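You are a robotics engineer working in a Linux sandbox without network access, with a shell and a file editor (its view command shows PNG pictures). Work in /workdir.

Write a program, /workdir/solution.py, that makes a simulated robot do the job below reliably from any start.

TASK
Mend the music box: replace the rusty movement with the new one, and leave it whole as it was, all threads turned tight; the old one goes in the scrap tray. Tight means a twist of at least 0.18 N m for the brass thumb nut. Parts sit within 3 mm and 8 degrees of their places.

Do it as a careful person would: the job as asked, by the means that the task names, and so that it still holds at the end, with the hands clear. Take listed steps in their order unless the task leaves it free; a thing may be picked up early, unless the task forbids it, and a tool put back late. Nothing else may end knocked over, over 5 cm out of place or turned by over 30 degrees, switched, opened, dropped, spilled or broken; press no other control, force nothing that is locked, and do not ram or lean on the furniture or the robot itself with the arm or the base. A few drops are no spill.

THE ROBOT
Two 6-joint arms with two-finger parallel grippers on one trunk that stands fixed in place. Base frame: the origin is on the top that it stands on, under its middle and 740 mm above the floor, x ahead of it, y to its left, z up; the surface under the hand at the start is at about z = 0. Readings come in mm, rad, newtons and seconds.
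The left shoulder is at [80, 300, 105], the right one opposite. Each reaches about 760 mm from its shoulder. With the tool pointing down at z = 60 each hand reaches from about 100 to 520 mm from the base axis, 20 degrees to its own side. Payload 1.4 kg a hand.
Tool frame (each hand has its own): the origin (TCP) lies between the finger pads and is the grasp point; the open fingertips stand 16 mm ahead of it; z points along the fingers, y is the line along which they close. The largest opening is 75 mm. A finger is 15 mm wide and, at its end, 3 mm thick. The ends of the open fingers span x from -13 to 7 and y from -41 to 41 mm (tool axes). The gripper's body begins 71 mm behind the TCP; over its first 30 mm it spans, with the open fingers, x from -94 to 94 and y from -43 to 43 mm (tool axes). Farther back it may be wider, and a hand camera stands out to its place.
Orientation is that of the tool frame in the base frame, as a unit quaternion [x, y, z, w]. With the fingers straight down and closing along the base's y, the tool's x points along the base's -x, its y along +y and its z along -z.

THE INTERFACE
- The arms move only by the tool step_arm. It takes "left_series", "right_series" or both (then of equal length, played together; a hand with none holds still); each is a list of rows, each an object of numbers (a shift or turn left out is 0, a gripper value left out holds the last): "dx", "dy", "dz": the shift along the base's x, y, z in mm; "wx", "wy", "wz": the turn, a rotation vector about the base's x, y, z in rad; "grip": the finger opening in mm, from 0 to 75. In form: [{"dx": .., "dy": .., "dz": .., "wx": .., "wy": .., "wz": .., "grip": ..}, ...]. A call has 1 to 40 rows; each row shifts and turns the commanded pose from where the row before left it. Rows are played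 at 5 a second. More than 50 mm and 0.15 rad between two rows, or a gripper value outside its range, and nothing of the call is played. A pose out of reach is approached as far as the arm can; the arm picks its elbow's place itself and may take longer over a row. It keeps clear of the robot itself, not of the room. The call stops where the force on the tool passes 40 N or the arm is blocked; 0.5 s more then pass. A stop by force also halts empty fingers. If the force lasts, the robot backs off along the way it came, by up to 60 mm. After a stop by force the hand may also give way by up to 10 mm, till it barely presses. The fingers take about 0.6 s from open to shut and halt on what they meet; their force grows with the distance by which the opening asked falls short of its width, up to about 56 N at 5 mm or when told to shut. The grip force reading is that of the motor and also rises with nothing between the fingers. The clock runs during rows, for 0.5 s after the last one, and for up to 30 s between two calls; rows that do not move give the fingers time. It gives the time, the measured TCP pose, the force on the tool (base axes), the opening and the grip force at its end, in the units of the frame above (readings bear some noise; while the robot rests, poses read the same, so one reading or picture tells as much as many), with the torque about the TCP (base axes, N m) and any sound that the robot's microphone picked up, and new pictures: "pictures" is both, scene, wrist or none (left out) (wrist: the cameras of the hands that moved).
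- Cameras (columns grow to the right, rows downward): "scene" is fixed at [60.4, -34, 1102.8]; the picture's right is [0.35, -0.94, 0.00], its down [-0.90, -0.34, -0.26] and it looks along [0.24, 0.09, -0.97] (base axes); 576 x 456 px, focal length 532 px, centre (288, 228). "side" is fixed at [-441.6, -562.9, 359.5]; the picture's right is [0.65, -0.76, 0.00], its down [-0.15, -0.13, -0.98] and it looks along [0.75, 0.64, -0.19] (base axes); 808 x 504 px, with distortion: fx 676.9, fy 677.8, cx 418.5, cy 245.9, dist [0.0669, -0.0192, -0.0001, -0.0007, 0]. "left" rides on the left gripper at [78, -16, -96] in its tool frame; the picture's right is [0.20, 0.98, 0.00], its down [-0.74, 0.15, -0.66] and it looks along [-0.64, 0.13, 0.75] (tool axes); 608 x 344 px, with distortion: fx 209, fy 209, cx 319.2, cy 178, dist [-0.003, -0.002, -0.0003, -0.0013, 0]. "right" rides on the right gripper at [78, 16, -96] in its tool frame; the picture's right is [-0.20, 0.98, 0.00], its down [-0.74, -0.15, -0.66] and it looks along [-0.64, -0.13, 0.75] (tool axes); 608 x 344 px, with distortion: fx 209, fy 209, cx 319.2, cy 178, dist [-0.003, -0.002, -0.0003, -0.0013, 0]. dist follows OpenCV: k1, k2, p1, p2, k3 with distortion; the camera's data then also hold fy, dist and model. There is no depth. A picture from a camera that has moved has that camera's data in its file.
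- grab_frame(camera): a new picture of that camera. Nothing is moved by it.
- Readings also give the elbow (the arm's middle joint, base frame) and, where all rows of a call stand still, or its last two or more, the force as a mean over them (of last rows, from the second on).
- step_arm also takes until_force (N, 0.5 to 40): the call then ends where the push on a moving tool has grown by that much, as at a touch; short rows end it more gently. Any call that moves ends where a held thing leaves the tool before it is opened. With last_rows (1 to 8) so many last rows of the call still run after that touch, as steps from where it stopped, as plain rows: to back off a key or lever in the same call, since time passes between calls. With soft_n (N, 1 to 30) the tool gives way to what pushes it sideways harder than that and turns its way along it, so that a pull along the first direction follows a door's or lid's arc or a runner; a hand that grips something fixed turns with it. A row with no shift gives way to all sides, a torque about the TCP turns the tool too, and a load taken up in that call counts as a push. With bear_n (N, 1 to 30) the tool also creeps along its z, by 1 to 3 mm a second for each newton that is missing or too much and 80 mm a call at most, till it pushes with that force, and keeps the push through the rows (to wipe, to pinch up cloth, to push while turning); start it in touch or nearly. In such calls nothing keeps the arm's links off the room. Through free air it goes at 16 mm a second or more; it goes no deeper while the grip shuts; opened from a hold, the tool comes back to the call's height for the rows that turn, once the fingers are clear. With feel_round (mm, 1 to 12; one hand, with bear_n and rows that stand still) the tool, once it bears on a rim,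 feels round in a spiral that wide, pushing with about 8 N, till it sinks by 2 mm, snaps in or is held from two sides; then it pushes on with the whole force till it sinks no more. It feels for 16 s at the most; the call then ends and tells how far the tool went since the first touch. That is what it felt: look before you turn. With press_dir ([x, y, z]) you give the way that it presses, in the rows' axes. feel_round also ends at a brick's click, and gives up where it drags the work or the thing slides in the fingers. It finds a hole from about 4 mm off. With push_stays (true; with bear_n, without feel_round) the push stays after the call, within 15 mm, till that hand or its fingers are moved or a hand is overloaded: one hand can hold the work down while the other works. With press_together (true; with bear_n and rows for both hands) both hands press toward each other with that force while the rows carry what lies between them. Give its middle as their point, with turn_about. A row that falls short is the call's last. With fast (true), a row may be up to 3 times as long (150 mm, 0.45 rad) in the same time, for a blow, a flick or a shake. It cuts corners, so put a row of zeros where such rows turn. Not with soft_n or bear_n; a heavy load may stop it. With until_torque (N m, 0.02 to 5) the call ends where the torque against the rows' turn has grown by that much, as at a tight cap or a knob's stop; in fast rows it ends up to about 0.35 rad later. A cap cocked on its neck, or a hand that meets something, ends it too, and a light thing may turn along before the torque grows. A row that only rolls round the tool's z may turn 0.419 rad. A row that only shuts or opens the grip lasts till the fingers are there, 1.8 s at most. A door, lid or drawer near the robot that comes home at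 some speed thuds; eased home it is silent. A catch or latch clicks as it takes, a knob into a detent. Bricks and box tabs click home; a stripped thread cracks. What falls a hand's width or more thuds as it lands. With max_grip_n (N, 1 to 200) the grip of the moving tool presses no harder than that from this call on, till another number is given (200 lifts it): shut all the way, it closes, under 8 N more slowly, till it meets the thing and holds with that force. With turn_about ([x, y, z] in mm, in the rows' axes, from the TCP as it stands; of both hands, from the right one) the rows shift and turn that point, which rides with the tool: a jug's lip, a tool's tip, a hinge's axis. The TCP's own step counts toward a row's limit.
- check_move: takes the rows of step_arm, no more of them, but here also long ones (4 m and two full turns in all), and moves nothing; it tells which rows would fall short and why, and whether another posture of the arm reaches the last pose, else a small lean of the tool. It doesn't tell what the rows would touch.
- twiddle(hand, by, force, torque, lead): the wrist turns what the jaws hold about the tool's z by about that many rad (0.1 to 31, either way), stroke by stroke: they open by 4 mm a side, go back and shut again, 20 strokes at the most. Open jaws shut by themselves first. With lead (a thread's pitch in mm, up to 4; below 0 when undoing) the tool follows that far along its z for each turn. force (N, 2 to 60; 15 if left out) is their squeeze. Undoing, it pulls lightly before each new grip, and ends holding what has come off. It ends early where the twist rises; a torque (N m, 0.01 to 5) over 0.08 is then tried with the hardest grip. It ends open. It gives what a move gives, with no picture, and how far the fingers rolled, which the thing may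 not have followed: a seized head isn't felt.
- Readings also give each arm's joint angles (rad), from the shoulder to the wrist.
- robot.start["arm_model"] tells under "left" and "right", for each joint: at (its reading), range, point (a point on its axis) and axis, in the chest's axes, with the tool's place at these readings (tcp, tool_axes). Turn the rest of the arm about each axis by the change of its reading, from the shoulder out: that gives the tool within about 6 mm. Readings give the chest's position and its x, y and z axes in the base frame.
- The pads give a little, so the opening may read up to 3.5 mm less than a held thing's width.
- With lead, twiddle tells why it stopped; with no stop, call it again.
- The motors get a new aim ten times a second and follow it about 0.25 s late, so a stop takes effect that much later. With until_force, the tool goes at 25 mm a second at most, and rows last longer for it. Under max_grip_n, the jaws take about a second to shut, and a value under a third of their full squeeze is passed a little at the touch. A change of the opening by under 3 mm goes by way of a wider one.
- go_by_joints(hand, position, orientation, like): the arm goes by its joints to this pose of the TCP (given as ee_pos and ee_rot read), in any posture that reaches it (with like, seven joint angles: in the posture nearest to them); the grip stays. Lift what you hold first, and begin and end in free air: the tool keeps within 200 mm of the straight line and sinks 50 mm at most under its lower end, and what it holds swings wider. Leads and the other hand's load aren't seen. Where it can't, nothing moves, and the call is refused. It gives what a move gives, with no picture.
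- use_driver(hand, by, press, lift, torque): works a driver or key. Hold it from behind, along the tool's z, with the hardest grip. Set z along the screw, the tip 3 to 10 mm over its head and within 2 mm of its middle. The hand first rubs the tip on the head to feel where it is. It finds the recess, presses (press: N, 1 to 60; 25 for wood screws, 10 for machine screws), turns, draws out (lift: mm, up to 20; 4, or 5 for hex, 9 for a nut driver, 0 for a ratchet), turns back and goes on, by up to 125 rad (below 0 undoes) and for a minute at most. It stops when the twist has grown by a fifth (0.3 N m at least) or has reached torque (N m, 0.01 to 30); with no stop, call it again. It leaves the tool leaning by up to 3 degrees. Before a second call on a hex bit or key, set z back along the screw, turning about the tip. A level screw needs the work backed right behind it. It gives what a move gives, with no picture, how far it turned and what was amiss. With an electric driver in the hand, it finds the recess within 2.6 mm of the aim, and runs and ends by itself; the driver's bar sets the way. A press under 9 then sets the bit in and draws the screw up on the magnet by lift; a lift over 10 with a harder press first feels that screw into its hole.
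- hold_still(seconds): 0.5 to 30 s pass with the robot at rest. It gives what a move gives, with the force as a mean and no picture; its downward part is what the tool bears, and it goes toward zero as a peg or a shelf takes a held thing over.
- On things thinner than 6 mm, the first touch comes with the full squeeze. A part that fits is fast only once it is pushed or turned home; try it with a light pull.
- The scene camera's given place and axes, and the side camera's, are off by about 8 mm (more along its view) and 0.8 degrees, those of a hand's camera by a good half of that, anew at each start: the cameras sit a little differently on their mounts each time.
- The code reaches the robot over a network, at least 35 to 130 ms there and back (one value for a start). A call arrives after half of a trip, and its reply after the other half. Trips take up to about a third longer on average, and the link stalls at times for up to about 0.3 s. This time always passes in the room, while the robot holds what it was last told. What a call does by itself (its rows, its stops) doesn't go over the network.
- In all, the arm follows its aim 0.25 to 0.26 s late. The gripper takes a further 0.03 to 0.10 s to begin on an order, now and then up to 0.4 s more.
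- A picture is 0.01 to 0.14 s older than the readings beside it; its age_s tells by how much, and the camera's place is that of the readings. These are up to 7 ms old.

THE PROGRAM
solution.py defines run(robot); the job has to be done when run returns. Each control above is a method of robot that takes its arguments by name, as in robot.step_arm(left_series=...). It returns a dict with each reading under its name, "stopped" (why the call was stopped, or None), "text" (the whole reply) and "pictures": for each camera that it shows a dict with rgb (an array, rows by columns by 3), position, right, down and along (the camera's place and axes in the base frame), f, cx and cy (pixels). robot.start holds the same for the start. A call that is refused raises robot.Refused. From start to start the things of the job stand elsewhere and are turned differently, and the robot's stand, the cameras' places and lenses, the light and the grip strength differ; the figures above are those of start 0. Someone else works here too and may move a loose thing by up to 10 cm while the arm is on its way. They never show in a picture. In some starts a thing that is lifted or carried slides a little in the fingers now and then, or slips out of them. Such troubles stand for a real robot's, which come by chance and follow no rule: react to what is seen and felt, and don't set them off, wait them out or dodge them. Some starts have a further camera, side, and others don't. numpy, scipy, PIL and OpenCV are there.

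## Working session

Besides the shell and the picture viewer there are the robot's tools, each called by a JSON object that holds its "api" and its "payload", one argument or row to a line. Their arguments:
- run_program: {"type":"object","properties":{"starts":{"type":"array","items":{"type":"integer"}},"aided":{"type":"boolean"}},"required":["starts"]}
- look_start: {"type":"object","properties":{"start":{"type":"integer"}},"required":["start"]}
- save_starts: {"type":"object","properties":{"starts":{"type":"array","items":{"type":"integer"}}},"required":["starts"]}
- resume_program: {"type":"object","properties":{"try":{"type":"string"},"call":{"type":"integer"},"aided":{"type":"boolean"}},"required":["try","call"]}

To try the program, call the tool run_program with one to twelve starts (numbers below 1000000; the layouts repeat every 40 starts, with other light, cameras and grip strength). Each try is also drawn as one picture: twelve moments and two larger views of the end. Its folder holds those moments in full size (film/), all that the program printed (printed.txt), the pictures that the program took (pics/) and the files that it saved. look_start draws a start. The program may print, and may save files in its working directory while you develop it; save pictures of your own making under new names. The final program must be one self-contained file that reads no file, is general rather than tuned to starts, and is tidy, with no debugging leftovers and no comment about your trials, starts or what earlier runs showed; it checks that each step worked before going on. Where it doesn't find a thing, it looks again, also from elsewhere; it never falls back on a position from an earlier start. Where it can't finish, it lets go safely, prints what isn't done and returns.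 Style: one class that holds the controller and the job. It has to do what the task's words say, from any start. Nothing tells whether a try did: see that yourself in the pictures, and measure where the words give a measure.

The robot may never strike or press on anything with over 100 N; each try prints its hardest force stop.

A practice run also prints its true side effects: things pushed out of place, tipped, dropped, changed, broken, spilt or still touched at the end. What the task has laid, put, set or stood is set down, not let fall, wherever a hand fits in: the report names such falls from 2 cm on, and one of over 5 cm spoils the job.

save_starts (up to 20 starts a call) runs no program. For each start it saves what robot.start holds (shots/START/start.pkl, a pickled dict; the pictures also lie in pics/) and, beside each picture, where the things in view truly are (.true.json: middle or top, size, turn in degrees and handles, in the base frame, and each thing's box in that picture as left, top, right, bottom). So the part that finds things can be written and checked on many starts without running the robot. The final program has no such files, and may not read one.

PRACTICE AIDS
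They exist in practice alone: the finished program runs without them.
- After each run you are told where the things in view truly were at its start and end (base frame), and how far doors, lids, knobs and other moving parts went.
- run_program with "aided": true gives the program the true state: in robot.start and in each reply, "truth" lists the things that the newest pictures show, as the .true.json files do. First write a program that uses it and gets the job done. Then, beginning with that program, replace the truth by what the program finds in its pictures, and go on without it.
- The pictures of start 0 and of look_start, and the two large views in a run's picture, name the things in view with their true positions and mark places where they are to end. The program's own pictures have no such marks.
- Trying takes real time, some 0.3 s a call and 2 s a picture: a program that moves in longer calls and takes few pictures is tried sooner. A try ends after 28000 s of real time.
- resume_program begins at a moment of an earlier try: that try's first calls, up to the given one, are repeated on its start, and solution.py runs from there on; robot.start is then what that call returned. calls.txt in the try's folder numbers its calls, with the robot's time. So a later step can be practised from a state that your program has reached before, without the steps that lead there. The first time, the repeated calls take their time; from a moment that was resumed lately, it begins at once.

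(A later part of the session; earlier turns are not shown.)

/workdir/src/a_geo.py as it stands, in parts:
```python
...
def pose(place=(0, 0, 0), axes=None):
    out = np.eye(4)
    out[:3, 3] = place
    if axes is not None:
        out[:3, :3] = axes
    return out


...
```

```bash
cd /workdir; cat > dev/tr.sh <<'E'
#!/bin/bash
# usage: tr.sh run [from-step [to-step]]
f=$(ls -d /workdir/runs/$1 /workdir/runs/$1_* 2>/dev/null | head -1)
awk -v a="${2:-0}" -v b="${3:-99}" '/^ +STEP/{s=$2} s>=a && s<=b' $f/trace.txt | grep -v "grab_frame" | sed "s/step_arm //; s/'left_series': /L/; s/'right_series': /R/; s/np.float64//g; s/'max_grip_n': /g/; s/'fast': True/fast/; s/; the commanded pose.*//" | cut -c1-${W:-230}
E
echo "== 9"; dev/tr.sh 017_start9 1 1 | tail -16;  dev/tr.sh 017_start9 5 6; echo "== 12"; dev/tr.sh 017_start12 5 5 | head -42; echo "== 28"; dev/tr.sh 017_start28 4 4 | (head -22; echo ...; tail -32 | head -22)
```

```text
== 9
19 {R7} t 55.0 [339.0, -26.0, 90.9] F [-1.3, 0.6, 1.5] T [-0.04, 0.01, -0.03] g 46.1 0.3 
20 {R7} t 56.9 [341.1, -24.5, 92.6] F [-0.6, -0.1, 1.1] T [0.0, 0.02, -0.01] g 46.1 0.0 
    settled [1.96 0.88 0.35]
21 {R2, g20} t 59.7 [340.4, -23.7, 92.6] F [2.6, 1.4, 0.3] T [0.03, 0.02, 0.03] g 22.8 16.7 
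22 {R6} t 61.4 [340.1, -23.7, 114.3] F [-2.5, -2.1, -1.6] T [0.07, -0.01, 0.01] g 23.0 16.7 
    look board 0.53 case 0.11 cover 0.53 Lnut 0.02 dish 0.28 cone 0.17 | tool [  2.    0.  117.1] held [ 2.1 -0.3 97.2] in hand [-0.4 -0.1 19.9] tilt 0.1
    truth cone [([342.0, -20.0, 117.0], -86.0, 4, 89.0)] est [347.8 -19.   97.2] -90 board [345.7 -18.7]
    free spot [ 235. -150.    0.] -1.17
24 {R18} t 66.4 [225.5, -158.3, 34.5] F [0.3, -0.5, 0.6] T [-0.03, 0.0, 0.01] g 23.0 16.8 
    look board 0.28 case 0.18 cover 0.58 Rnut 0.32 cone 0.63 | tool [-113.1 -136.8   38.1] held [-113.7 -134.6   14.3] in hand [ 1.  -0.8 23.9] tilt 0.9
    truth cone [([228.0, -156.0, 38.0], -63.0, 4, 10.0)] est [ 235.4 -151.5   14. ] -66 board [347.8 -15.7]
26 {R7} t 68.9 [223.4, -157.3, 22.8] F [2.0, -2.6, 11.7] T [-0.13, 0.02, 0.05] g 23.0 17.1 
27 {R2, g200} t 70.0 [222.8, -158.3, 23.0] F [0.0, -0.1, -0.7] T [0.01, -0.02, 0.01] g 36.7 0.0 
28 {R8} t 72.2 [224.4, -157.7, 85.0] F [-0.1, -0.5, -0.5] T [0.03, -0.03, -0.03] g 36.7 0.1 
    look board 0.34 case 0.09 cover 0.47 Rnut 0.29 dish 0.15 cone 0.36 | tool [-115.1 -135.8   88.7]
    truth cone [([226.0, -154.0, 28.0], -64.0, 0, 0.0)] est [ 233.3 -152.5    0. ] -67 board [347.2 -16.6]
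    STEP 5 take off the cover call 178 t 365.1 real 577 cpu 36
    choose cover left yaw -1.51 lean 0.00
179 {R34} t 372.8 [172.2, -454.8, 148.7] F [1.1, 0.2, 1.1] T [0.06, 0.05, 0.01] g 38.8 0.2 
    choose cover left yaw -1.51 lean 0.00
180 {L25} t 378.4 [329.1, -41.4, 93.2] F [3.7, -5.8, 1.4] T [0.02, -0.02, -0.01] g 75.0 0.1 
    look board 0.50 case 0.34 rusty 0.61 cover 0.42 | tool [-3.4  0.7 87.1]
182 {L5} t 380.3 [331.3, -43.0, 77.1] F [1.0, -2.5, 0.5] T [0.04, 0.03, 0.03] g 75.0 0.0 
    look board 0.45 case 0.30 rusty 0.71 cover 0.48 | tool [-1.6 -0.8 70.8]
    truth cover [([340.0, -21.0, 58.0], -90.0, 0, 54.0)] est [335.4  -5.7  54.2] 3 board [335.1  -5.3]
184 {L7} t 382.6 [332.0, -42.9, 82.1] F [-2.1, 1.7, 0.7] T [0.03, -0.03, 0.03] g 75.0 0.1 
    settled [1.2  2.74 0.71]
185 {L2, g25} t 384.6 [331.3, -43.0, 84.2] F [-2.1, 2.6, -0.1] T [-0.02, 0.0, 0.02] g 57.1 21.1 
186 {L9} t 387.0 [340.5, -54.4, 132.4] F [-3.9, 6.3, -4.1] T [-0.36, -0.28, -0.01] g 57.1 20.9 
    look board 0.46 cover 0.68 | tool [  9.6 -13.7 124.5] held [ 10.9 -15.7 100.7] in hand [-0.5  0.  23.9] tilt 5.1
    truth cover [([350.0, -35.0, 104.0], -89.0, 5, 93.0)] est [346.8 -20.4 100.7] 4 board [335.1  -5.2]
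    free spot [235. 175.   0.] -0.72
188 {L20} t 391.9 [245.7, 143.2, 44.8] F [0.0, 0.1, 1.3] T [0.0, 0.03, -0.06] g 57.1 21.1 
    look board 0.30 case 0.17 rusty 0.32 cover 0.82 | tool [-88.8 185.2  38.4] held [-88.8 184.7  14.3] in hand [-0.6  0.1 24.1] tilt 0.1
    truth cover [([252.0, 164.0, 18.0], -134.0, 0, 13.0)] est [235.5 174.5  14.5] -41 board [334.5  -5. ]
190 {L7} t 394.4 [245.6, 144.1, 29.6] F [-2.0, -1.7, 4.9] T [0.17, 0.16, 0.08] g 57.1 21.2 
191 {L2, g200} t 395.5 [244.5, 146.1, 29.9] F [-1.8, -0.8, -1.8] T [0.01, 0.0, 0.03] g 71.7 0.0 
192 {L3} t 396.7 [244.2, 145.9, 49.8] F [-1.1, -0.1, -1.8] T [0.02, 0.0, 0.02] g 71.7 0.0 
    look board 0.31 case 0.19 rusty 0.29 cover 0.83 | tool [-90.8 187.8  43. ]
    truth cover [([251.0, 163.0, 4.0], -135.0, 0, 0.0)] est [234.7 174.8   0. ] -42 board [334.4  -4.8]
    STEP 6 scrap the rusty movement call 193 t 396.7 real 622 cpu 38
    choose rusty movement right yaw -0.99 lean 0.00
194 {L40} t 405.9 [217.0, 464.3, 153.6] F [-0.1, -0.3, -1.5] T [-0.01, 0.01, -0.05] g 71.7 0.0 
195 {L2} t 406.8 [211.7, 471.7, 154.1] F [-2.1, -2.1, -2.6] T [-0.01, -0.07, -0.06] g 71.7 0.1 
    choose rusty movement right yaw -0.99 lean 0.00
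196 {R20} t 411.7 [340.3, -23.4, 115.9] F [4.4, 2.1, 1.7] T [-0.02, 0.01, -0.01] g 33.8 0.1 
    look board 0.54 case 0.21 rusty 0.06 | tool [  1.4  -0.  117.7]
198 {R12} t 414.9 [339.4, -23.8, 62.7] F [0.0, 0.0, 0.7] T [0.01, 0.01, -0.02] g 33.8 0.0 
    look board 0.46 case 0.13 rusty 0.18 | tool [ 0.7 -0.1 64.4]
    truth rusty [([340.0, -34.0, 59.0], -90.0, 0, 22.0)] est [335.6 -17.9  21.9] -87 board [334.4  -4.8]
    settled [0.66 0.54 0.54]
200 {R2, g35} t 417.0 [340.3, -23.7, 64.1] F [-0.7, -0.3, 0.3] T [0.01, -0.03, 0.01] g 10.9 34.0 
201 {R8} t 419.2 [341.7, -23.3, 99.3] F [0.2, 0.0, -1.8] T [0.0, 0.0, -0.03] g 10.9 34.5 
    look board 0.49 case 0.24 rusty 0.17 | tool [  2.4   1.3 100.8] held [  2.3 -12.4  56.9] in hand [-11.9  -6.6  43.9] tilt 0.5
    truth rusty [([342.0, -32.0, 94.0], -89.0, 1, 57.0)] est [337.2 -17.   56.9] -87 board [334.3  -4.8]
203 {R17} t 423.6 [424.4, -228.3, 82.3] F [5.4, 1.2, 0.1] T [0.01, 0.0, -0.03] g 10.9 34.6 
    look rusty 0.31 | tool [  85.4 -210.2   83.3] held [  83.1 -224.5   42.3] in hand [-12.2  -7.2  41.1] tilt 1.4
    truth rusty [([425.0, -242.0, 78.0], -97.0, 1, 41.0)] est [ 429.9 -224.2   42.2] -94 board [334.3  -4.8]
    spot right tray True [ 437. -223.    0.] 87
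205 {R5} t 425.7 [432.9, -229.6, 57.6] F [2.7, 0.9, 0.5] T [-0.04, 0.03, -0.02] g 10.9 34.3 
    look rusty 0.21 | tool [  95.6 -211.5   61.5] held [  93.9 -225.1   20.2] in hand [-12.3  -7.2  41.1] tilt 0.3
    truth rusty [([433.0, -243.0, 54.0], -97.0, 1, 16.0)] est [ 440.7 -224.3   20.2] -94 board [334.3  -4.8]
207 {R7} t 427.8 [431.7, -227.3, 44.5] F [2.4, 0.6, 6.7] T [-0.25, 0.09, 0.01] g 10.9 34.5 
208 {R2, g200} t 429.0 [431.2, -227.0, 44.7] F [4.3, -0.2, 1.2] T [-0.03, 0.04, 0.02] g 24.8 0.0 
209 {R7} t 430.9 [433.0, -225.8, 100.4] F [0.0, -0.1, -1.1] T [0.01, -0.03, -0.01] g 24.8 0.1 
    look rusty 0.19 | tool [  93.9 -207.8  103.4]
    truth rusty [([432.0, -242.0, 41.0], -97.0, 0, 4.0)] est [ 438.9 -221.6    4. ] -93 board [334.3  -4.8]
== 12
    STEP 5 take off the cover call 175 t 360.3 real 573 cpu 39
    choose cover right yaw 1.54 lean 0.00
    choose cover right yaw 1.54 lean 0.00
176 {R20} t 365.1 [338.4, -16.2, 89.6] F [0.6, 0.8, 0.8] T [-0.02, 0.03, 0.06] g 74.6 0.1 
    look board 0.56 case 0.26 rusty 0.62 cover 0.58 | tool [-2.  -1.3 88.7]
178 {R5} t 367.1 [339.6, -15.7, 71.1] F [2.9, 4.0, 0.6] T [-0.02, 0.02, -0.01] g 74.6 0.2 
    look board 0.53 case 0.29 rusty 0.59 cover 0.63 | tool [-1.4 -0.3 69.7]
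    truth cover [([340.0, -21.0, 58.0], -90.0, 0, 54.0)] est [342.8 -25.9  54. ] -2 board [342.8 -25.3]
    settled [ 1.35 -2.85  0.12]
180 {R2, g25} t 369.0 [339.4, -15.9, 70.4] F [-0.9, -1.9, 0.1] T [0.04, -0.06, 0.04] g 63.6 25.0 
181 {R2, g200} t 370.2 [340.0, -16.0, 70.5] F [1.1, 0.6, -0.2] T [0.01, 0.01, -0.02] g 75.0 0.1 
182 {R6} t 371.9 [338.5, -18.0, 92.2] F [-1.0, -1.4, -1.4] T [0.02, -0.01, -0.02] g 75.0 0.2 
    RECOVERED cover
    choose cover right yaw 1.54 lean 0.00
    choose cover right yaw 1.54 lean 0.00
183 {R6} t 373.7 [339.9, -16.3, 93.6] F [2.4, 2.2, 2.3] T [-0.01, 0.01, -0.01] g 75.0 0.0 
    look board 0.49 case 0.23 rusty 0.57 cover 0.49 | tool [-0.8 -0.7 92.2]
185 {R5} t 375.7 [340.0, -16.4, 73.4] F [2.6, 2.5, 1.3] T [-0.04, 0.0, 0.02] g 75.0 0.1 
    look board 0.54 case 0.20 rusty 0.60 cover 0.48 | tool [-0.7 -0.9 72.2]
    truth cover [([339.0, -21.0, 58.0], -90.0, 0, 54.0)] est [342.5 -26.1  54. ] -2 board [342.7 -25.5]
    settled [ 0.48 -0.36  0.45]
187 {R2, g25} t 377.6 [340.2, -16.8, 72.3] F [0.8, 2.3, -0.5] T [-0.06, -0.01, -0.02] g 63.6 25.4 
188 {R2, g200} t 378.8 [340.7, -16.3, 73.4] F [1.0, 1.2, 0.5] T [0.01, -0.02, -0.03] g 75.0 0.2 
189 {R6} t 380.5 [339.8, -17.3, 95.5] F [-1.0, -2.2, -1.7] T [0.01, -0.02, -0.01] g 75.0 0.0 
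    RECOVERED cover
    choose cover right yaw 1.54 lean 0.00
    choose cover right yaw 1.54 lean 0.00
190 {R4} t 381.9 [340.9, -15.5, 94.3] F [0.4, 0.0, 0.9] T [0.0, 0.02, 0.02] g 75.0 0.0 
    look board 0.58 case 0.24 rusty 0.26 cover 0.56 | tool [-0.2 -0.2 93.3]
192 {R5} t 384.0 [340.0, -16.1, 72.3] F [1.1, 1.3, 0.3] T [-0.03, 0.05, -0.01] g 75.0 0.0 
    look board 0.53 case 0.28 rusty 0.36 cover 0.58 | tool [-1.  -1.  71.1]
    truth cover [([340.0, -20.0, 58.0], -90.0, 0, 54.0)] est [342.5 -25.7  54. ] -1 board [342.7 -25.1]
    settled [ 0.79 -1.44  0.25]
194 {R2, g25} t 386.1 [339.8, -16.1, 72.7] F [0.6, 0.6, -0.5] T [-0.01, -0.05, -0.01] g 57.5 25.8 
195 {R9} t 388.5 [338.8, -17.3, 122.0] F [-1.7, -1.5, -2.2] T [0.02, -0.04, 0.02] g 57.5 26.0 
    look board 0.49 cover 0.63 | tool [ -1.9  -2.1 121.1] held [ -1.7  -1.4 103.8] in hand [-0.5 -0.1 17.3] tilt 0.5
    truth cover [([338.0, -21.0, 108.0], -90.0, 0, 103.0)] est [341.1 -26.6 103.8] -1 board [342.7 -25.2]
    free spot [ 235. -425.    0.] -1.59
197 {R25} t 394.4 [246.6, -428.0, 35.5] F [-0.6, 0.1, 0.6] T [0.04, 0.0, 0.03] g 57.5 26.1 
    look cover 0.81 | tool [ -92.4 -405.6   35.7] held [ -91.3 -405.9   18.3] in hand [-0.7 -0.2 17.4] tilt 0.7
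    truth cover [([249.0, -425.0, 23.0], -180.0, 1, 17.0)] est [ 240.5 -428.5   18.5] -91 board [342.7 -25.2]
199 {R8} t 396.7 [244.1, -426.7, 16.4] F [-0.7, 0.1, 5.3] T [-0.11, -0.02, 0.03] g 57.5 25.7 
== 28
    STEP 4 take off the right nut call 104 t 237.9 real 392 cpu 38
    swing ('left', (-2.591602880002467), (-1.6916028800024674))
    swing ('left', (-2.591602880002467), (-1.6916028800024674))
105 {L37} t 246.6 [342.5, 22.6, 102.7] F [1.1, -1.3, 2.2] T [0.03, 0.01, 0.06] g 40.5 0.0 
    look board 0.61 case 0.11 rusty 0.12 cover 0.34 Rnut 0.24 | tool [ -1.  -66.9 107.3]
107 {L6} t 248.8 [343.0, 23.0, 77.1] F [0.1, 0.8, 1.4] T [0.06, 0.07, 0.03] g 40.5 0.0 
    look board 0.42 case 0.06 rusty 0.13 cover 0.32 Rnut 0.26 | tool [ -1.2 -66.8  80.9]
    truth Rnut [([223.0, 177.0, 7.0], 70.0, 0, 0.0), ([341.0, 13.0, 69.0], -90.0, 0, 62.0)] est [347.7   9.8  62.3] -1 board [349.9  76.6]
    settled [ 0.64 -0.63  0.4 ]
109 {L2, g200} t 250.5 [343.5, 22.6, 77.3] F [-1.6, 2.5, 0.6] T [-0.01, -0.03, 0.0] g 24.3 57.0 
110 {L3, fast} t 251.7 [343.4, 21.6, 79.3] F [-6.3, 6.9, -1.9] T [0.15, 0.1, -0.04] g 24.3 56.8 
111 {L2, g200} t 252.8 [343.8, 21.5, 79.4] F [-3.1, 2.3, -1.4] T [-0.05, -0.03, -0.03] g 36.3 0.1 
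112 {L4, fast} t 254.2 [343.2, 21.2, 77.4] F [3.0, -3.5, 1.9] T [0.01, 0.07, 0.03] g 36.3 0.0 
113 {L2, g30} t 255.6 [342.9, 21.7, 77.6] F [3.4, -3.5, 2.5] T [-0.01, 0.08, -0.01] g 24.6 28.2 
114 {L3, fast} t 256.7 [343.0, 21.8, 79.9] F [-4.4, 5.6, -0.9] T [-0.1, 0.08, -0.09] g 24.6 28.2 
115 {L2, g200} t 257.9 [343.3, 21.3, 79.6] F [2.2, -3.3, 2.2] T [0.03, 0.05, 0.04] g 36.5 0.0 
116 {L4, fast} t 259.3 [340.4, 21.4, 77.0] F [1.4, -1.9, 0.9] T [-0.03, 0.02, 0.07] g 36.5 0.1 
117 {L2, g30} t 260.8 [340.7, 21.4, 77.0] F [-0.4, -1.8, 2.1] T [-0.05, -0.03, 0.02] g 24.6 27.5 
118 {L3, fast} t 262.0 [344.0, 20.1, 79.6] F [0.0, -0.4, -0.1] T [0.06, 0.14, -0.03] g 24.6 27.7 
119 {L2, g200} t 263.2 [344.6, 19.6, 79.5] F [-1.3, -1.2, -0.2] T [-0.01, 0.02, -0.02] g 36.5 0.0 
120 {L4, fast} t 264.6 [343.5, 24.2, 77.2] F [2.8, -2.9, 1.8] T [0.01, 0.03, 0.04] g 36.5 0.4 
121 {L2, g30} t 266.1 [344.3, 24.2, 77.3] F [3.2, -3.6, 2.6] T [0.08, 0.15, -0.04] g 24.6 27.9 
...
278 {L3, fast} t 475.1 [344.4, 23.1, 87.5] F [-6.2, 6.7, -2.6] T [-0.01, -0.02, -0.01] g 24.6 27.0 
    look board 0.54 case 0.15 rusty 0.19 cover 0.05 Rnut 0.22 | tool [  0.3 -67.6  88.3] held [  0.7 -67.4  66.6] in hand [ 0.2  0.4 21.7] tilt 0.2
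    truth Rnut [([223.0, 177.0, 7.0], 70.0, 0, 0.0), ([340.0, 12.0, 78.0], -82.0, 0, 71.0)] est [349.    9.1  66.8] -1 board [350.   76.2]
280 {L5} t 477.1 [345.7, 24.0, 101.6] F [-2.2, 1.7, -2.7] T [-0.02, -0.01, 0.04] g 24.6 27.0 
    look board 0.56 case 0.00 rusty 0.19 cover 0.26 Rnut 0.25 | tool [  1.1 -66.8 102.2] held [  1.3 -69.   82.4] in hand [-2.1  0.3 19.8] tilt 0.6
    truth Rnut [([223.0, 177.0, 7.0], 70.0, 0, 0.0), ([341.0, 13.0, 92.0], -82.0, 1, 84.0)] est [349.5   7.3  82.7] -1 board [349.9  75.9]
    FAILED Traceback (most recent call last):
  File "solution.py", line 1487, in develop
    try: step()
         ~~~~^^
  File "solution.py", line 1383, in <lambda>
    + [("take off the " + name, lambda name=name: self.take_nut_off(name)) for name in nuts]
                                                  ~~~~~~~~~~~~~~~~~^^^^^^
  File "solution.py", line 1372, in take_nut_off
    self.unscrew(name)
    ~~~~~~~~~~~~^^^^^^
  File "solution.py", line 1309, in unscrew
    if stroke >= strokes and self.comes_off(hand, name):
                             ~~~~~~~~~~~~~~^^^^^^^^^^^^
  File "solution.py", line 1324, in comes_off
    self.slide(hand, raised(start, 20) if free else start)
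    ~~~~~~~~~~^^^^^^^^^^^^^^^^^^^^^^^^^^^^^^^^^^^^^^^^^^^^
```

```bash
cd /workdir; wc -l src/*.py; cat src/a_geo.py src/b_see.py
```

```text
  193 src/a_geo.py
  208 src/b_see.py
  186 src/c_model.py
  367 src/d_ctl.py
  437 src/e_job.py
 1391 total
import cv2
import numpy as np
from scipy.spatial.transform import Rotation

# ---------------------------------------------------------------- poses

UP = np.array([0.0, 0.0, 1.0])


def turn(vector):
    return cv2.Rodrigues(np.asarray(vector, float))[0]


def turn_of(matrix):
    return Rotation.from_matrix(matrix[:3, :3]).as_rotvec()


def pose(place=(0, 0, 0), axes=None):
    out = np.eye(4)
    out[:3, 3] = place
    if axes is not None:
        out[:3, :3] = axes
    return out


def upright(place, yaw=0.0):
    return pose(place, turn(UP * yaw))


def pointing(place, yaw, lean=0.0):
    """A tool pose with the fingers down and the camera looking along the yaw; lean tips the fingers that way."""
    return pose(place, turn(UP * yaw) @ turn([0, np.pi - lean, 0]))


def raised(frame, by):
    return pose(UP * by) @ frame


def nudge(steps):
    """The poses for steps, each a shift and a rotation vector."""
    steps = np.array(steps, float)
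    out = np.tile(np.eye(4), steps.shape[:-1] + (1, 1))
    out[..., :3, 3], out[..., :3, :3] = steps[..., :3], Rotation.from_rotvec(steps[..., 3:]).as_matrix()
    return out


def step_of(move):
    return np.r_[move[:3, 3], turn_of(move)]


def inv(frame):
    return pose(-frame[:3, :3].T @ frame[:3, 3], frame[:3, :3].T)


def carried(frame):
    """Maps a small step of a parent to the step of what rides on it at this pose."""
    back = inv(frame)
    return np.block([[back[:3, :3], np.cross(back[:3, 3], back[:3, :3].T).T], [np.zeros((3, 3)), back[:3, :3]]])


def apply(frame, points):
    return np.asarray(points, float) @ np.swapaxes(frame[..., :3, :3], -1, -2) + (
        frame[:, None, :3, 3] if frame.ndim == 3 else frame[:3, 3])


def unit(vectors):
    return vectors / (np.linalg.norm(vectors, axis=-1, keepdims=True) + 1e-9)


def wrap(angle):
    return (angle + np.pi) % (2 * np.pi) - np.pi


def heading(frame):
    return np.arctan2(frame[1, 0], frame[0, 0])


def tilt(frame):
    return np.arccos(np.clip(frame[2, 2], -1, 1))


def toward(yaw):
    return np.array([np.cos(yaw), np.sin(yaw), 0.0])


def grid(*axes):
    return np.stack(np.meshgrid(*axes, indexing="ij"), -1).reshape(-1, len(axes)).astype(float)


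# ---------------------------------------------------------------- shapes

PAINTS = dict(table=(118, 120, 126), board=(185, 160, 118), fence=(45, 88, 64), case=(72, 34, 30),
              cover=(230, 212, 168), brass=(195, 155, 52), pink=(195, 130, 148), finger=(34, 34, 34),
              tray=(190, 55, 50), mat=(120, 160, 195), dark=(55, 55, 60), screw=(215, 215, 215),
              rust=(105, 58, 38), rail=(165, 152, 110), paper=(205, 195, 175), metal=(150, 150, 150),
              plate=(150, 150, 150), mask=(0, 0, 0))
PLAIN = ("fence", "case", "finger", "dark", "pink", "rail", "tray", "paper", "mat", "rust", "plate")
OTHER_LIGHT = dict(PAINTS, pink=(120, 78, 92), **dict.fromkeys(("brass", "metal", "plate", "screw", "cover"), (250, 250, 245)))
PAINT = {name: index for index, name in enumerate(PAINTS)}
BARE = (PAINT["metal"], PAINT["plate"])


def tint(rgb):
    """Log brightness and two log colour ratios, so that a colour cast drops out of differences."""
    mix = np.array([[0.2, 1, 0.5], [0.2, -1, 0.5], [0.2, 0, -1]], np.float32)
    return np.log(np.asarray(rgb, np.float32) + 20) @ mix


TINTS = tint([list(PAINTS.values()), list(OTHER_LIGHT.values())])


def block(x0, x1, y0, y1, z0, z1, paint):
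    ring = [(x0, y0), (x1, y0), (x1, y1), (x0, y1)]
    return np.array([(x, y, z0) for x, y in ring], float), np.array([(x, y, z1) for x, y in ring], float), paint


def turned(r0, r1, z0, z1, paint, x=0.0, y=0.0, sides=24):
    angles = np.arange(sides) * 2 * np.pi / sides
    ring = np.c_[np.cos(angles), np.sin(angles), np.zeros(sides)] * (1 + 3.3 / sides ** 2)
    return ring * r0 + (x, y, z0), ring * r1 + (x, y, z1), paint


def moved(frame, solid):
    return apply(frame, solid[0]), apply(frame, solid[1]), solid[2]


def shape(solids, rings=()):
    """Faces and edges of a union of convex solids, each given as two rings of corners and a paint.
    Further rings, each a radius and a height, are lines that show in the top of the last solid."""
    normals, offsets, first, paints, patches, ends, sides, sharp = [], [], [], [], [], [], [], []
    for lower, upper, paint in solids:
        n, base = len(lower), len(paints)
        after = np.roll(np.arange(n), -1)
        normal = unit(np.vstack([np.cross(upper[after] - lower, upper - lower[after]),
                                 np.cross(lower[1] - lower[0], lower[2] - lower[1]),
                                 np.cross(upper[1] - upper[0], upper[2] - upper[1])]))
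        centres = np.vstack([(lower + upper + lower[after] + upper[after]) / 4, lower[0], upper[0]])
        normal *= np.sign(((centres - (lower + upper).mean(0) / 2) * normal).sum(1))[:, None]
        first.append(base)
        normals.append(normal)
        offsets.append((normal * centres).sum(1))
        paints += [PAINT[paint]] * (n + 2)
        walls = base + np.arange(n)
        own = list(walls if n == 4 else [base] * n) + [base + n, base + n + 1]
        patches += [1000 + PAINT[paint]] * (n + 2) if paint in PLAIN else own
        ends += [np.stack([lower, lower[after]], 1), np.stack([upper, upper[after]], 1),
                 np.stack([lower[after], upper[after]], 1)]
        sides += [np.c_[walls, [base + n] * n], np.c_[walls, [base + n + 1] * n], np.c_[walls, walls[after]]]
        sharp += [True] * (2 * n) + [n == 4] * n
    solid_edges = len(sharp)
    for size, height in rings:
        ring = turned(size, size, height, height, "")[0]
        ends.append(np.stack([ring, np.roll(ring, -1, 0)], 1))
        sides.append(np.full((len(ring), 2), len(paints) - 1))
        sharp += [True] * len(ring)
    corners = [np.vstack(solid[:2]) for solid in solids]
    return dict(normals=np.vstack(normals), offsets=np.concatenate(offsets), first=np.array(first),
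                paints=np.array(paints), patches=np.array(patches), ends=np.vstack(ends), sides=np.vstack(sides),
                sharp=np.array(sharp), drawn=np.arange(len(sharp)) >= solid_edges,
                corners=corners, low=np.vstack(corners).min(0), high=np.vstack(corners).max(0))


def cast(things, rays):
    """Depth, paint and patch of what rays from the camera meet first; things are (shape, pose in the camera)."""
    depth = np.full(len(rays), np.inf)
    paint = np.full(len(rays), PAINT["table"])
    patch = np.full(len(rays), -1)
    for number, (body, frame) in enumerate(things):
        eye, local = inv(frame)[:3, 3], rays @ frame[:3, :3] + 1e-12
        bounds = (np.array([body["low"], body["high"]])[:, None] - eye) / local
        tried = np.flatnonzero(bounds.min(0).max(1) < bounds.max(0).min(1))
        slope = (local[tried] @ body["normals"].T).astype(np.float32) + 1e-12
        reach = (body["offsets"] - body["normals"] @ eye).astype(np.float32) / slope
        enter = np.where(slope < 0, reach, -np.inf)
        near = np.maximum.reduceat(enter, body["first"], axis=1)
        far = np.minimum.reduceat(np.where(slope > 0, reach, np.inf), body["first"], axis=1)
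        near = np.where((near < far) & (near > 0), near, np.inf).min(1)
        first = near < depth[tried]
        hit, face = tried[first], (enter[first] == near[first, None]).argmax(1)
        depth[hit], paint[hit], patch[hit] = near[first], body["paints"][face], body["patches"][face] + 10000 * number
    return depth, paint, patch


def gap(points, things):
    """About the least distance from points to things, which are (shape, pose); 50 at most."""
    least, points = 50.0, points.reshape(-1, 3)
    for body, frame in things:
        local = apply(inv(frame), points)
        local = local[((local > body["low"] - max(least, 0)) & (local < body["high"] + max(least, 0))).all(1)]
        if len(local):
            outside = local @ body["normals"].T - body["offsets"]
            least = min(least, np.maximum.reduceat(outside, body["first"], axis=1).min())
    return least


# ---------------------------------------------------------------- finding shapes in pictures

def view_of(picture):
    """A picture made ready for measuring: free of distortion, with its camera's pose as read."""
    lens = np.array([[picture["f"], 0, picture["cx"]], [0, picture.get("fy", picture["f"]), picture["cy"]], [0, 0, 1]])
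    rgb = np.asarray(picture["rgb"], np.float32)
    if "dist" in picture:
        maps = cv2.initUndistortRectifyMap(lens, np.asarray(picture["dist"]), None, lens, rgb.shape[1::-1], cv2.CV_32F)
        rgb = np.clip(cv2.remap(rgb, *maps, cv2.INTER_CUBIC, borderMode=cv2.BORDER_REPLICATE), 0, 255)
    rgb = cv2.GaussianBlur(rgb, (0, 0), 0.6)
    axes = Rotation.from_matrix(np.array([picture["right"], picture["down"], picture["along"]]).T).as_matrix()
    return dict(rgb=rgb, tint=tint(rgb), focal=np.diag(lens)[:2], centre=lens[:2, 2], blurred={},
                frame=pose(picture["position"], axes))


def pixels(view, points):
    return points[..., :2] / np.maximum(points[..., 2:], 1.0) * view["focal"] + view["centre"]


def rays(view, uv):
    flat = (np.asarray(uv, float) - view["centre"]) / view["focal"]
    return np.concatenate([flat, np.ones_like(flat[..., :1])], -1)


def inside(view, uv, rim=4):
    return ((uv > rim) & (uv < np.array(view["rgb"].shape[1::-1]) - 1 - rim)).all(-1)


def sample(image, uv):
    return cv2.remap(image, uv.astype(np.float32), None, cv2.INTER_LINEAR, borderMode=cv2.BORDER_REPLICATE)


def uncovered(view, things):
    """A mask of the pixels that none of these things takes up."""
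    mask = np.ones(view["rgb"].shape[:2], np.float32)
    for body, frame in things:
        for corners in body["corners"]:
            seen = apply(frame, corners)
            if seen[:, 2].min() > 1:
                cv2.fillConvexPoly(mask, cv2.convexHull(np.clip(pixels(view, seen), -9e3, 9e3).astype(np.int32)), 0)
    return cv2.erode(mask, np.ones((5, 5)), borderValue=0)


def contrast(one, other):
    """The change of colour from one paint to another, in plain light and in glare or shade; bare metal may show any."""
    change = TINTS[:, other] - TINTS[:, one]
    change[0, np.isin(one, BARE) | np.isin(other, BARE)] = 0
    return change


def outline(view, body, frame, others=(), spacing=3.0, clear=2.0, rim=4):
    """Points on the edges of a shape that should show cleanly, with the change of colour expected across each."""
    eye = inv(frame)[:3, 3]
    facing = (body["normals"] @ eye > body["offsets"])[body["sides"]]
    edges = np.flatnonzero((facing[:, 0] != facing[:, 1]) | (facing.all(1) & body["sharp"]))
    span = pixels(view, apply(frame, body["ends"][edges]))
    lengths = np.minimum(np.linalg.norm(span[:, 1] - span[:, 0], axis=1) / spacing, 120)
    reached = np.r_[0, np.cumsum(lengths)]
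    at = np.arange(0.5, reached[-1])
    index = np.searchsorted(reached, at) - 1
    ends = body["ends"][edges[index]]
    along = ends[:, 1] - ends[:, 0]
    points = ends[:, 0] + along * ((at - reached[index]) / lengths[index])[:, None]
    seen = apply(frame, points)
    uv = pixels(view, seen)
    normal = unit(pixels(view, apply(frame, points + unit(along) * 0.1)) - uv)[:, ::-1] * (1, -1)
    things, drawn = [(body, frame)] + list(others), body["drawn"][edges[index]]
    keep = np.flatnonzero(inside(view, uv, rim) & (seen[:, 2] > 20))
    keep = keep[cast(things, rays(view, uv[keep]))[0] > seen[keep, 2] - 0.5 - 8 * drawn[keep]]
    beside = uv[keep, None] + normal[keep, None] * np.array([-clear, -0.2, 0.2, clear])[:, None]
    _, paint, patch = (a.reshape(-1, 4) for a in cast(things, rays(view, beside.reshape(-1, 2))))
    clean = (patch[:, 0] == patch[:, 1]) & (patch[:, 2] == patch[:, 3]) & (patch[:, 1] != patch[:, 2])
    clean = (clean | drawn[keep]) & (paint != PAINT["mask"]).all(1)
    keep = keep[clean]
    return dict(points=points[keep], normal=normal[keep], change=contrast(paint[clean, 1], paint[clean, 2]))


def filled(view, body, frame, spacing, others=()):
    """An outline for searching, with points over the shape's faces and how their colour differs from the table's."""
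    marks = outline(view, body, frame, others, spacing, 1.0, -200)
    span = np.clip(pixels(view, apply(frame, np.vstack(body["corners"]))), -200, 900)
    lines = rays(view, grid(*[np.linspace(low, high, 12)[1:-1] for low, high in zip(span.min(0), span.max(0))]))
    depth, paint, _ = cast([(body, frame)], lines)
    hit = np.isfinite(depth)
    return dict(marks, area=apply(inv(frame), lines[hit] * depth[hit, None]), colour=contrast([PAINT["table"]], paint[hit]))


def utmost(change):
    """The mean likeness that a perfect match can be counted on to reach."""
    return np.where(np.linalg.norm(change[0], axis=-1) > 0.05, 1.0, 0.6).mean()


def likeness(steps, change):
    """From 0 to 1: how well colour steps (.., points, 3) agree with the expected ones; none expected suits any."""
    size = np.linalg.norm(change, axis=-1)
    total = np.einsum("...i,...i", steps, steps)
    best = 0.5 * np.tanh(np.sqrt(total) / 0.2) * (size[0] <= 0.05)
    for way, length in zip(unit(change), size):
        along = np.einsum("...i,...i", steps, way)
        signed = (along - 0.4 * np.sqrt(np.maximum(total - along ** 2, 0))) / (0.1 + 0.3 * length)
        best = np.maximum(best, np.tanh(signed) * (length > 0.05))
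    return best


def scores(view, marks, frames, blur, mask=None):
    """The mean likeness of an outline at each of many poses."""
    if blur not in view["blurred"]:
        view["blurred"][blur] = cv2.GaussianBlur(view["tint"], (0, 0), blur)
    image, uv = view["blurred"][blur], pixels(view, apply(frames, marks["points"]))
    reach = marks["normal"] * (blur + 0.5)
    edges = likeness(sample(image, uv + reach) - sample(image, uv - reach), marks["change"])
    if mask is None:
        return (edges * inside(view, uv, 2)).mean(1)
    within = pixels(view, apply(frames, marks["area"]))
    faces = likeness(sample(image, within) - view["ground"], marks["colour"])
    return np.sqrt((edges * sample(mask, uv)).mean(1) * (faces * sample(mask, within)).mean(1)
                   / (utmost(marks["change"]) * utmost(marks["colour"])))


def align(view, marks, frame, cov, mask=None, tries=1500):
    """The pose within this covariance at which an outline suits the picture best, and its score."""
    chance, root, best = np.random.default_rng(0), np.linalg.cholesky(cov + 1e-10 * np.eye(6)), frame[None]
    spread = pixels(view, apply(frame @ nudge(root.T), marks["points"])) - pixels(view, apply(frame, marks["points"]))
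    for scale in (1.4, 0.45, 0.15):
        blur = int(np.clip(np.sqrt((spread ** 2).sum((0, 2)).mean()) * scale / 4, 1, 3))
        frames = np.resize(best, (tries, 4, 4)) @ nudge(chance.standard_normal((tries, 6)) @ root.T * scale)
        score = scores(view, marks, frames, blur, mask)
        best = frames[np.argsort(-score)[:20]]
    return best[0], score.max()


def hunt(view, camera, body, stands, centre, reach, mask, others=(), keep=8):
    """The likeliest poses of a thing on the table near a centre, best first, each with its score."""
    size = np.linalg.norm((body["high"] - body["low"])[:2])
    back, found = inv(camera), []
    around = pixels(view, apply(back, centre + grid(*2 * [np.arange(-300, 301, 20)], [0])))[None]
    view["ground"] = np.median(sample(view["tint"], around)[sample(mask, around) > 0.5], axis=0)
    pixel = max(np.linalg.norm(apply(back, centre)), 150) / view["focal"][0]
    blur = int(np.clip(size / pixel / 20, 1, 4))
    step, spacing = (0.5 + blur) * pixel, max(size / pixel / 14, 2)
    counts = np.ceil(np.array(reach) / (30 * pixel))
    shifts = nudge(grid(*[np.arange(-half, half, step) for half in reach / counts], *4 * [[0]]))
    for x, y in grid(*[np.arange(1 - n, n, 2) / n for n in counts]) * reach:
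        place = pose(centre + np.array([x, y, 0]))
        if inside(view, pixels(view, (back @ place)[:3, 3]), -30):
            for stand in stands:
                marks = filled(view, body, back @ place @ stand, spacing)
                if min(len(marks["points"]), len(marks["area"])) > 7:
                    frames = back @ place @ shifts @ stand
                    score = scores(view, marks, frames, blur, mask)
                    found.append((score.max(), frames[score.argmax()]))
    better = []
    for _, frame in sorted(found, key=lambda entry: -entry[0])[:3 * keep]:
        marks, flat = filled(view, body, frame, spacing / 2, others), carried(pose(axes=(camera @ frame)[:3, :3]))
        if min(len(marks["points"]), len(marks["area"])) > 7:
            swing = 0.12 * (len(stands) > 1)
            frame, score = align(view, marks, frame, flat @ np.diag([step, step, 0, 0, 0, swing]) ** 2 @ flat.T, mask, 200)
            better.append((score, camera @ frame))
    return sorted(better, key=lambda entry: -entry[0])[:keep]


def find_edges(view, marks, frame, reach):
    """For each point of an outline: where its edge lies in the picture, and how sure that is."""
    uv = pixels(view, apply(frame, marks["points"]))
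    normal = marks["normal"]
    offsets = np.arange(-reach - 1.5, reach + 1.6, 0.5)
    line = uv[None] + offsets[:, None, None] * normal
    aside = normal[:, ::-1] * (1, -1)
    rgb = (sample(view["rgb"], line - aside) + sample(view["rgb"], line) + sample(view["rgb"], line + aside)) / 3
    tints = tint(rgb)
    like = likeness(tints[6:] - tints[:-6], marks["change"])
    slope = np.linalg.norm(rgb[2:] - rgb[:-2], axis=-1)
    before, middle, after = slope[1:-3], slope[2:-2], slope[3:-1]
    peak = (middle >= before) & (middle > after)
    merit = peak * like * np.sqrt(middle) * np.exp(-0.7 * (offsets[3:-3, None] / reach) ** 2)
    best = merit.argmax(0), np.arange(len(uv))
    fine = 0.25 * (before[best] - after[best]) / np.minimum(before[best] - 2 * middle[best] + after[best], -1e-6)
    weight = peak[best] * like[best] * np.tanh(middle[best] / 12)
    return uv + (offsets[3:-3][best[0]] + np.clip(fine, -0.5, 0.5))[:, None] * normal, weight


def evidence(view, marks, frame, edges, reach):
    """What found edges tell of a small step of the shape: its information, its pull, and the fit's merit."""
    seen = apply(frame, marks["points"])
    miss = ((edges[0] - pixels(view, seen)) * marks["normal"]).sum(1)
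    pull = marks["normal"] * view["focal"] / seen[:, 2:]
    pull = np.c_[pull, -(pull * seen[:, :2]).sum(1) / seen[:, 2]] @ frame[:3, :3]
    rows = np.c_[pull, np.cross(marks["points"], pull)]
    weight = edges[1] / (1 + (miss / (0.25 * reach + 0.3)) ** 2) ** 2
    information = rows.T @ (rows * weight[:, None])
    doubt = np.linalg.inv(np.eye(6) + information @ np.diag([0.15] * 3 + [0.002] * 3) ** 2)
    return doubt @ information, doubt @ rows.T @ (weight * miss), float(weight.mean() / utmost(marks["change"]))


def refine(view, body, others, guess, cov, frame, reaches=(3, 2)):
    """Fits a shape's edges from a rough pose, given a guess and its covariance: the pose and its evidence, or None."""
    for reach in reaches:
        marks = outline(view, body, frame, others)
        if len(marks["points"]) < 8:
            return None
        edges = find_edges(view, marks, frame, reach)
        for _ in range(3):
            information, pull, merit = evidence(view, marks, frame, edges, reach)
            measured, off = frame, step_of(inv(guess) @ frame)
            frame = guess @ nudge(cov @ np.linalg.solve(np.eye(6) + information @ cov, pull + information @ off))
    return measured, information, pull, merit
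```

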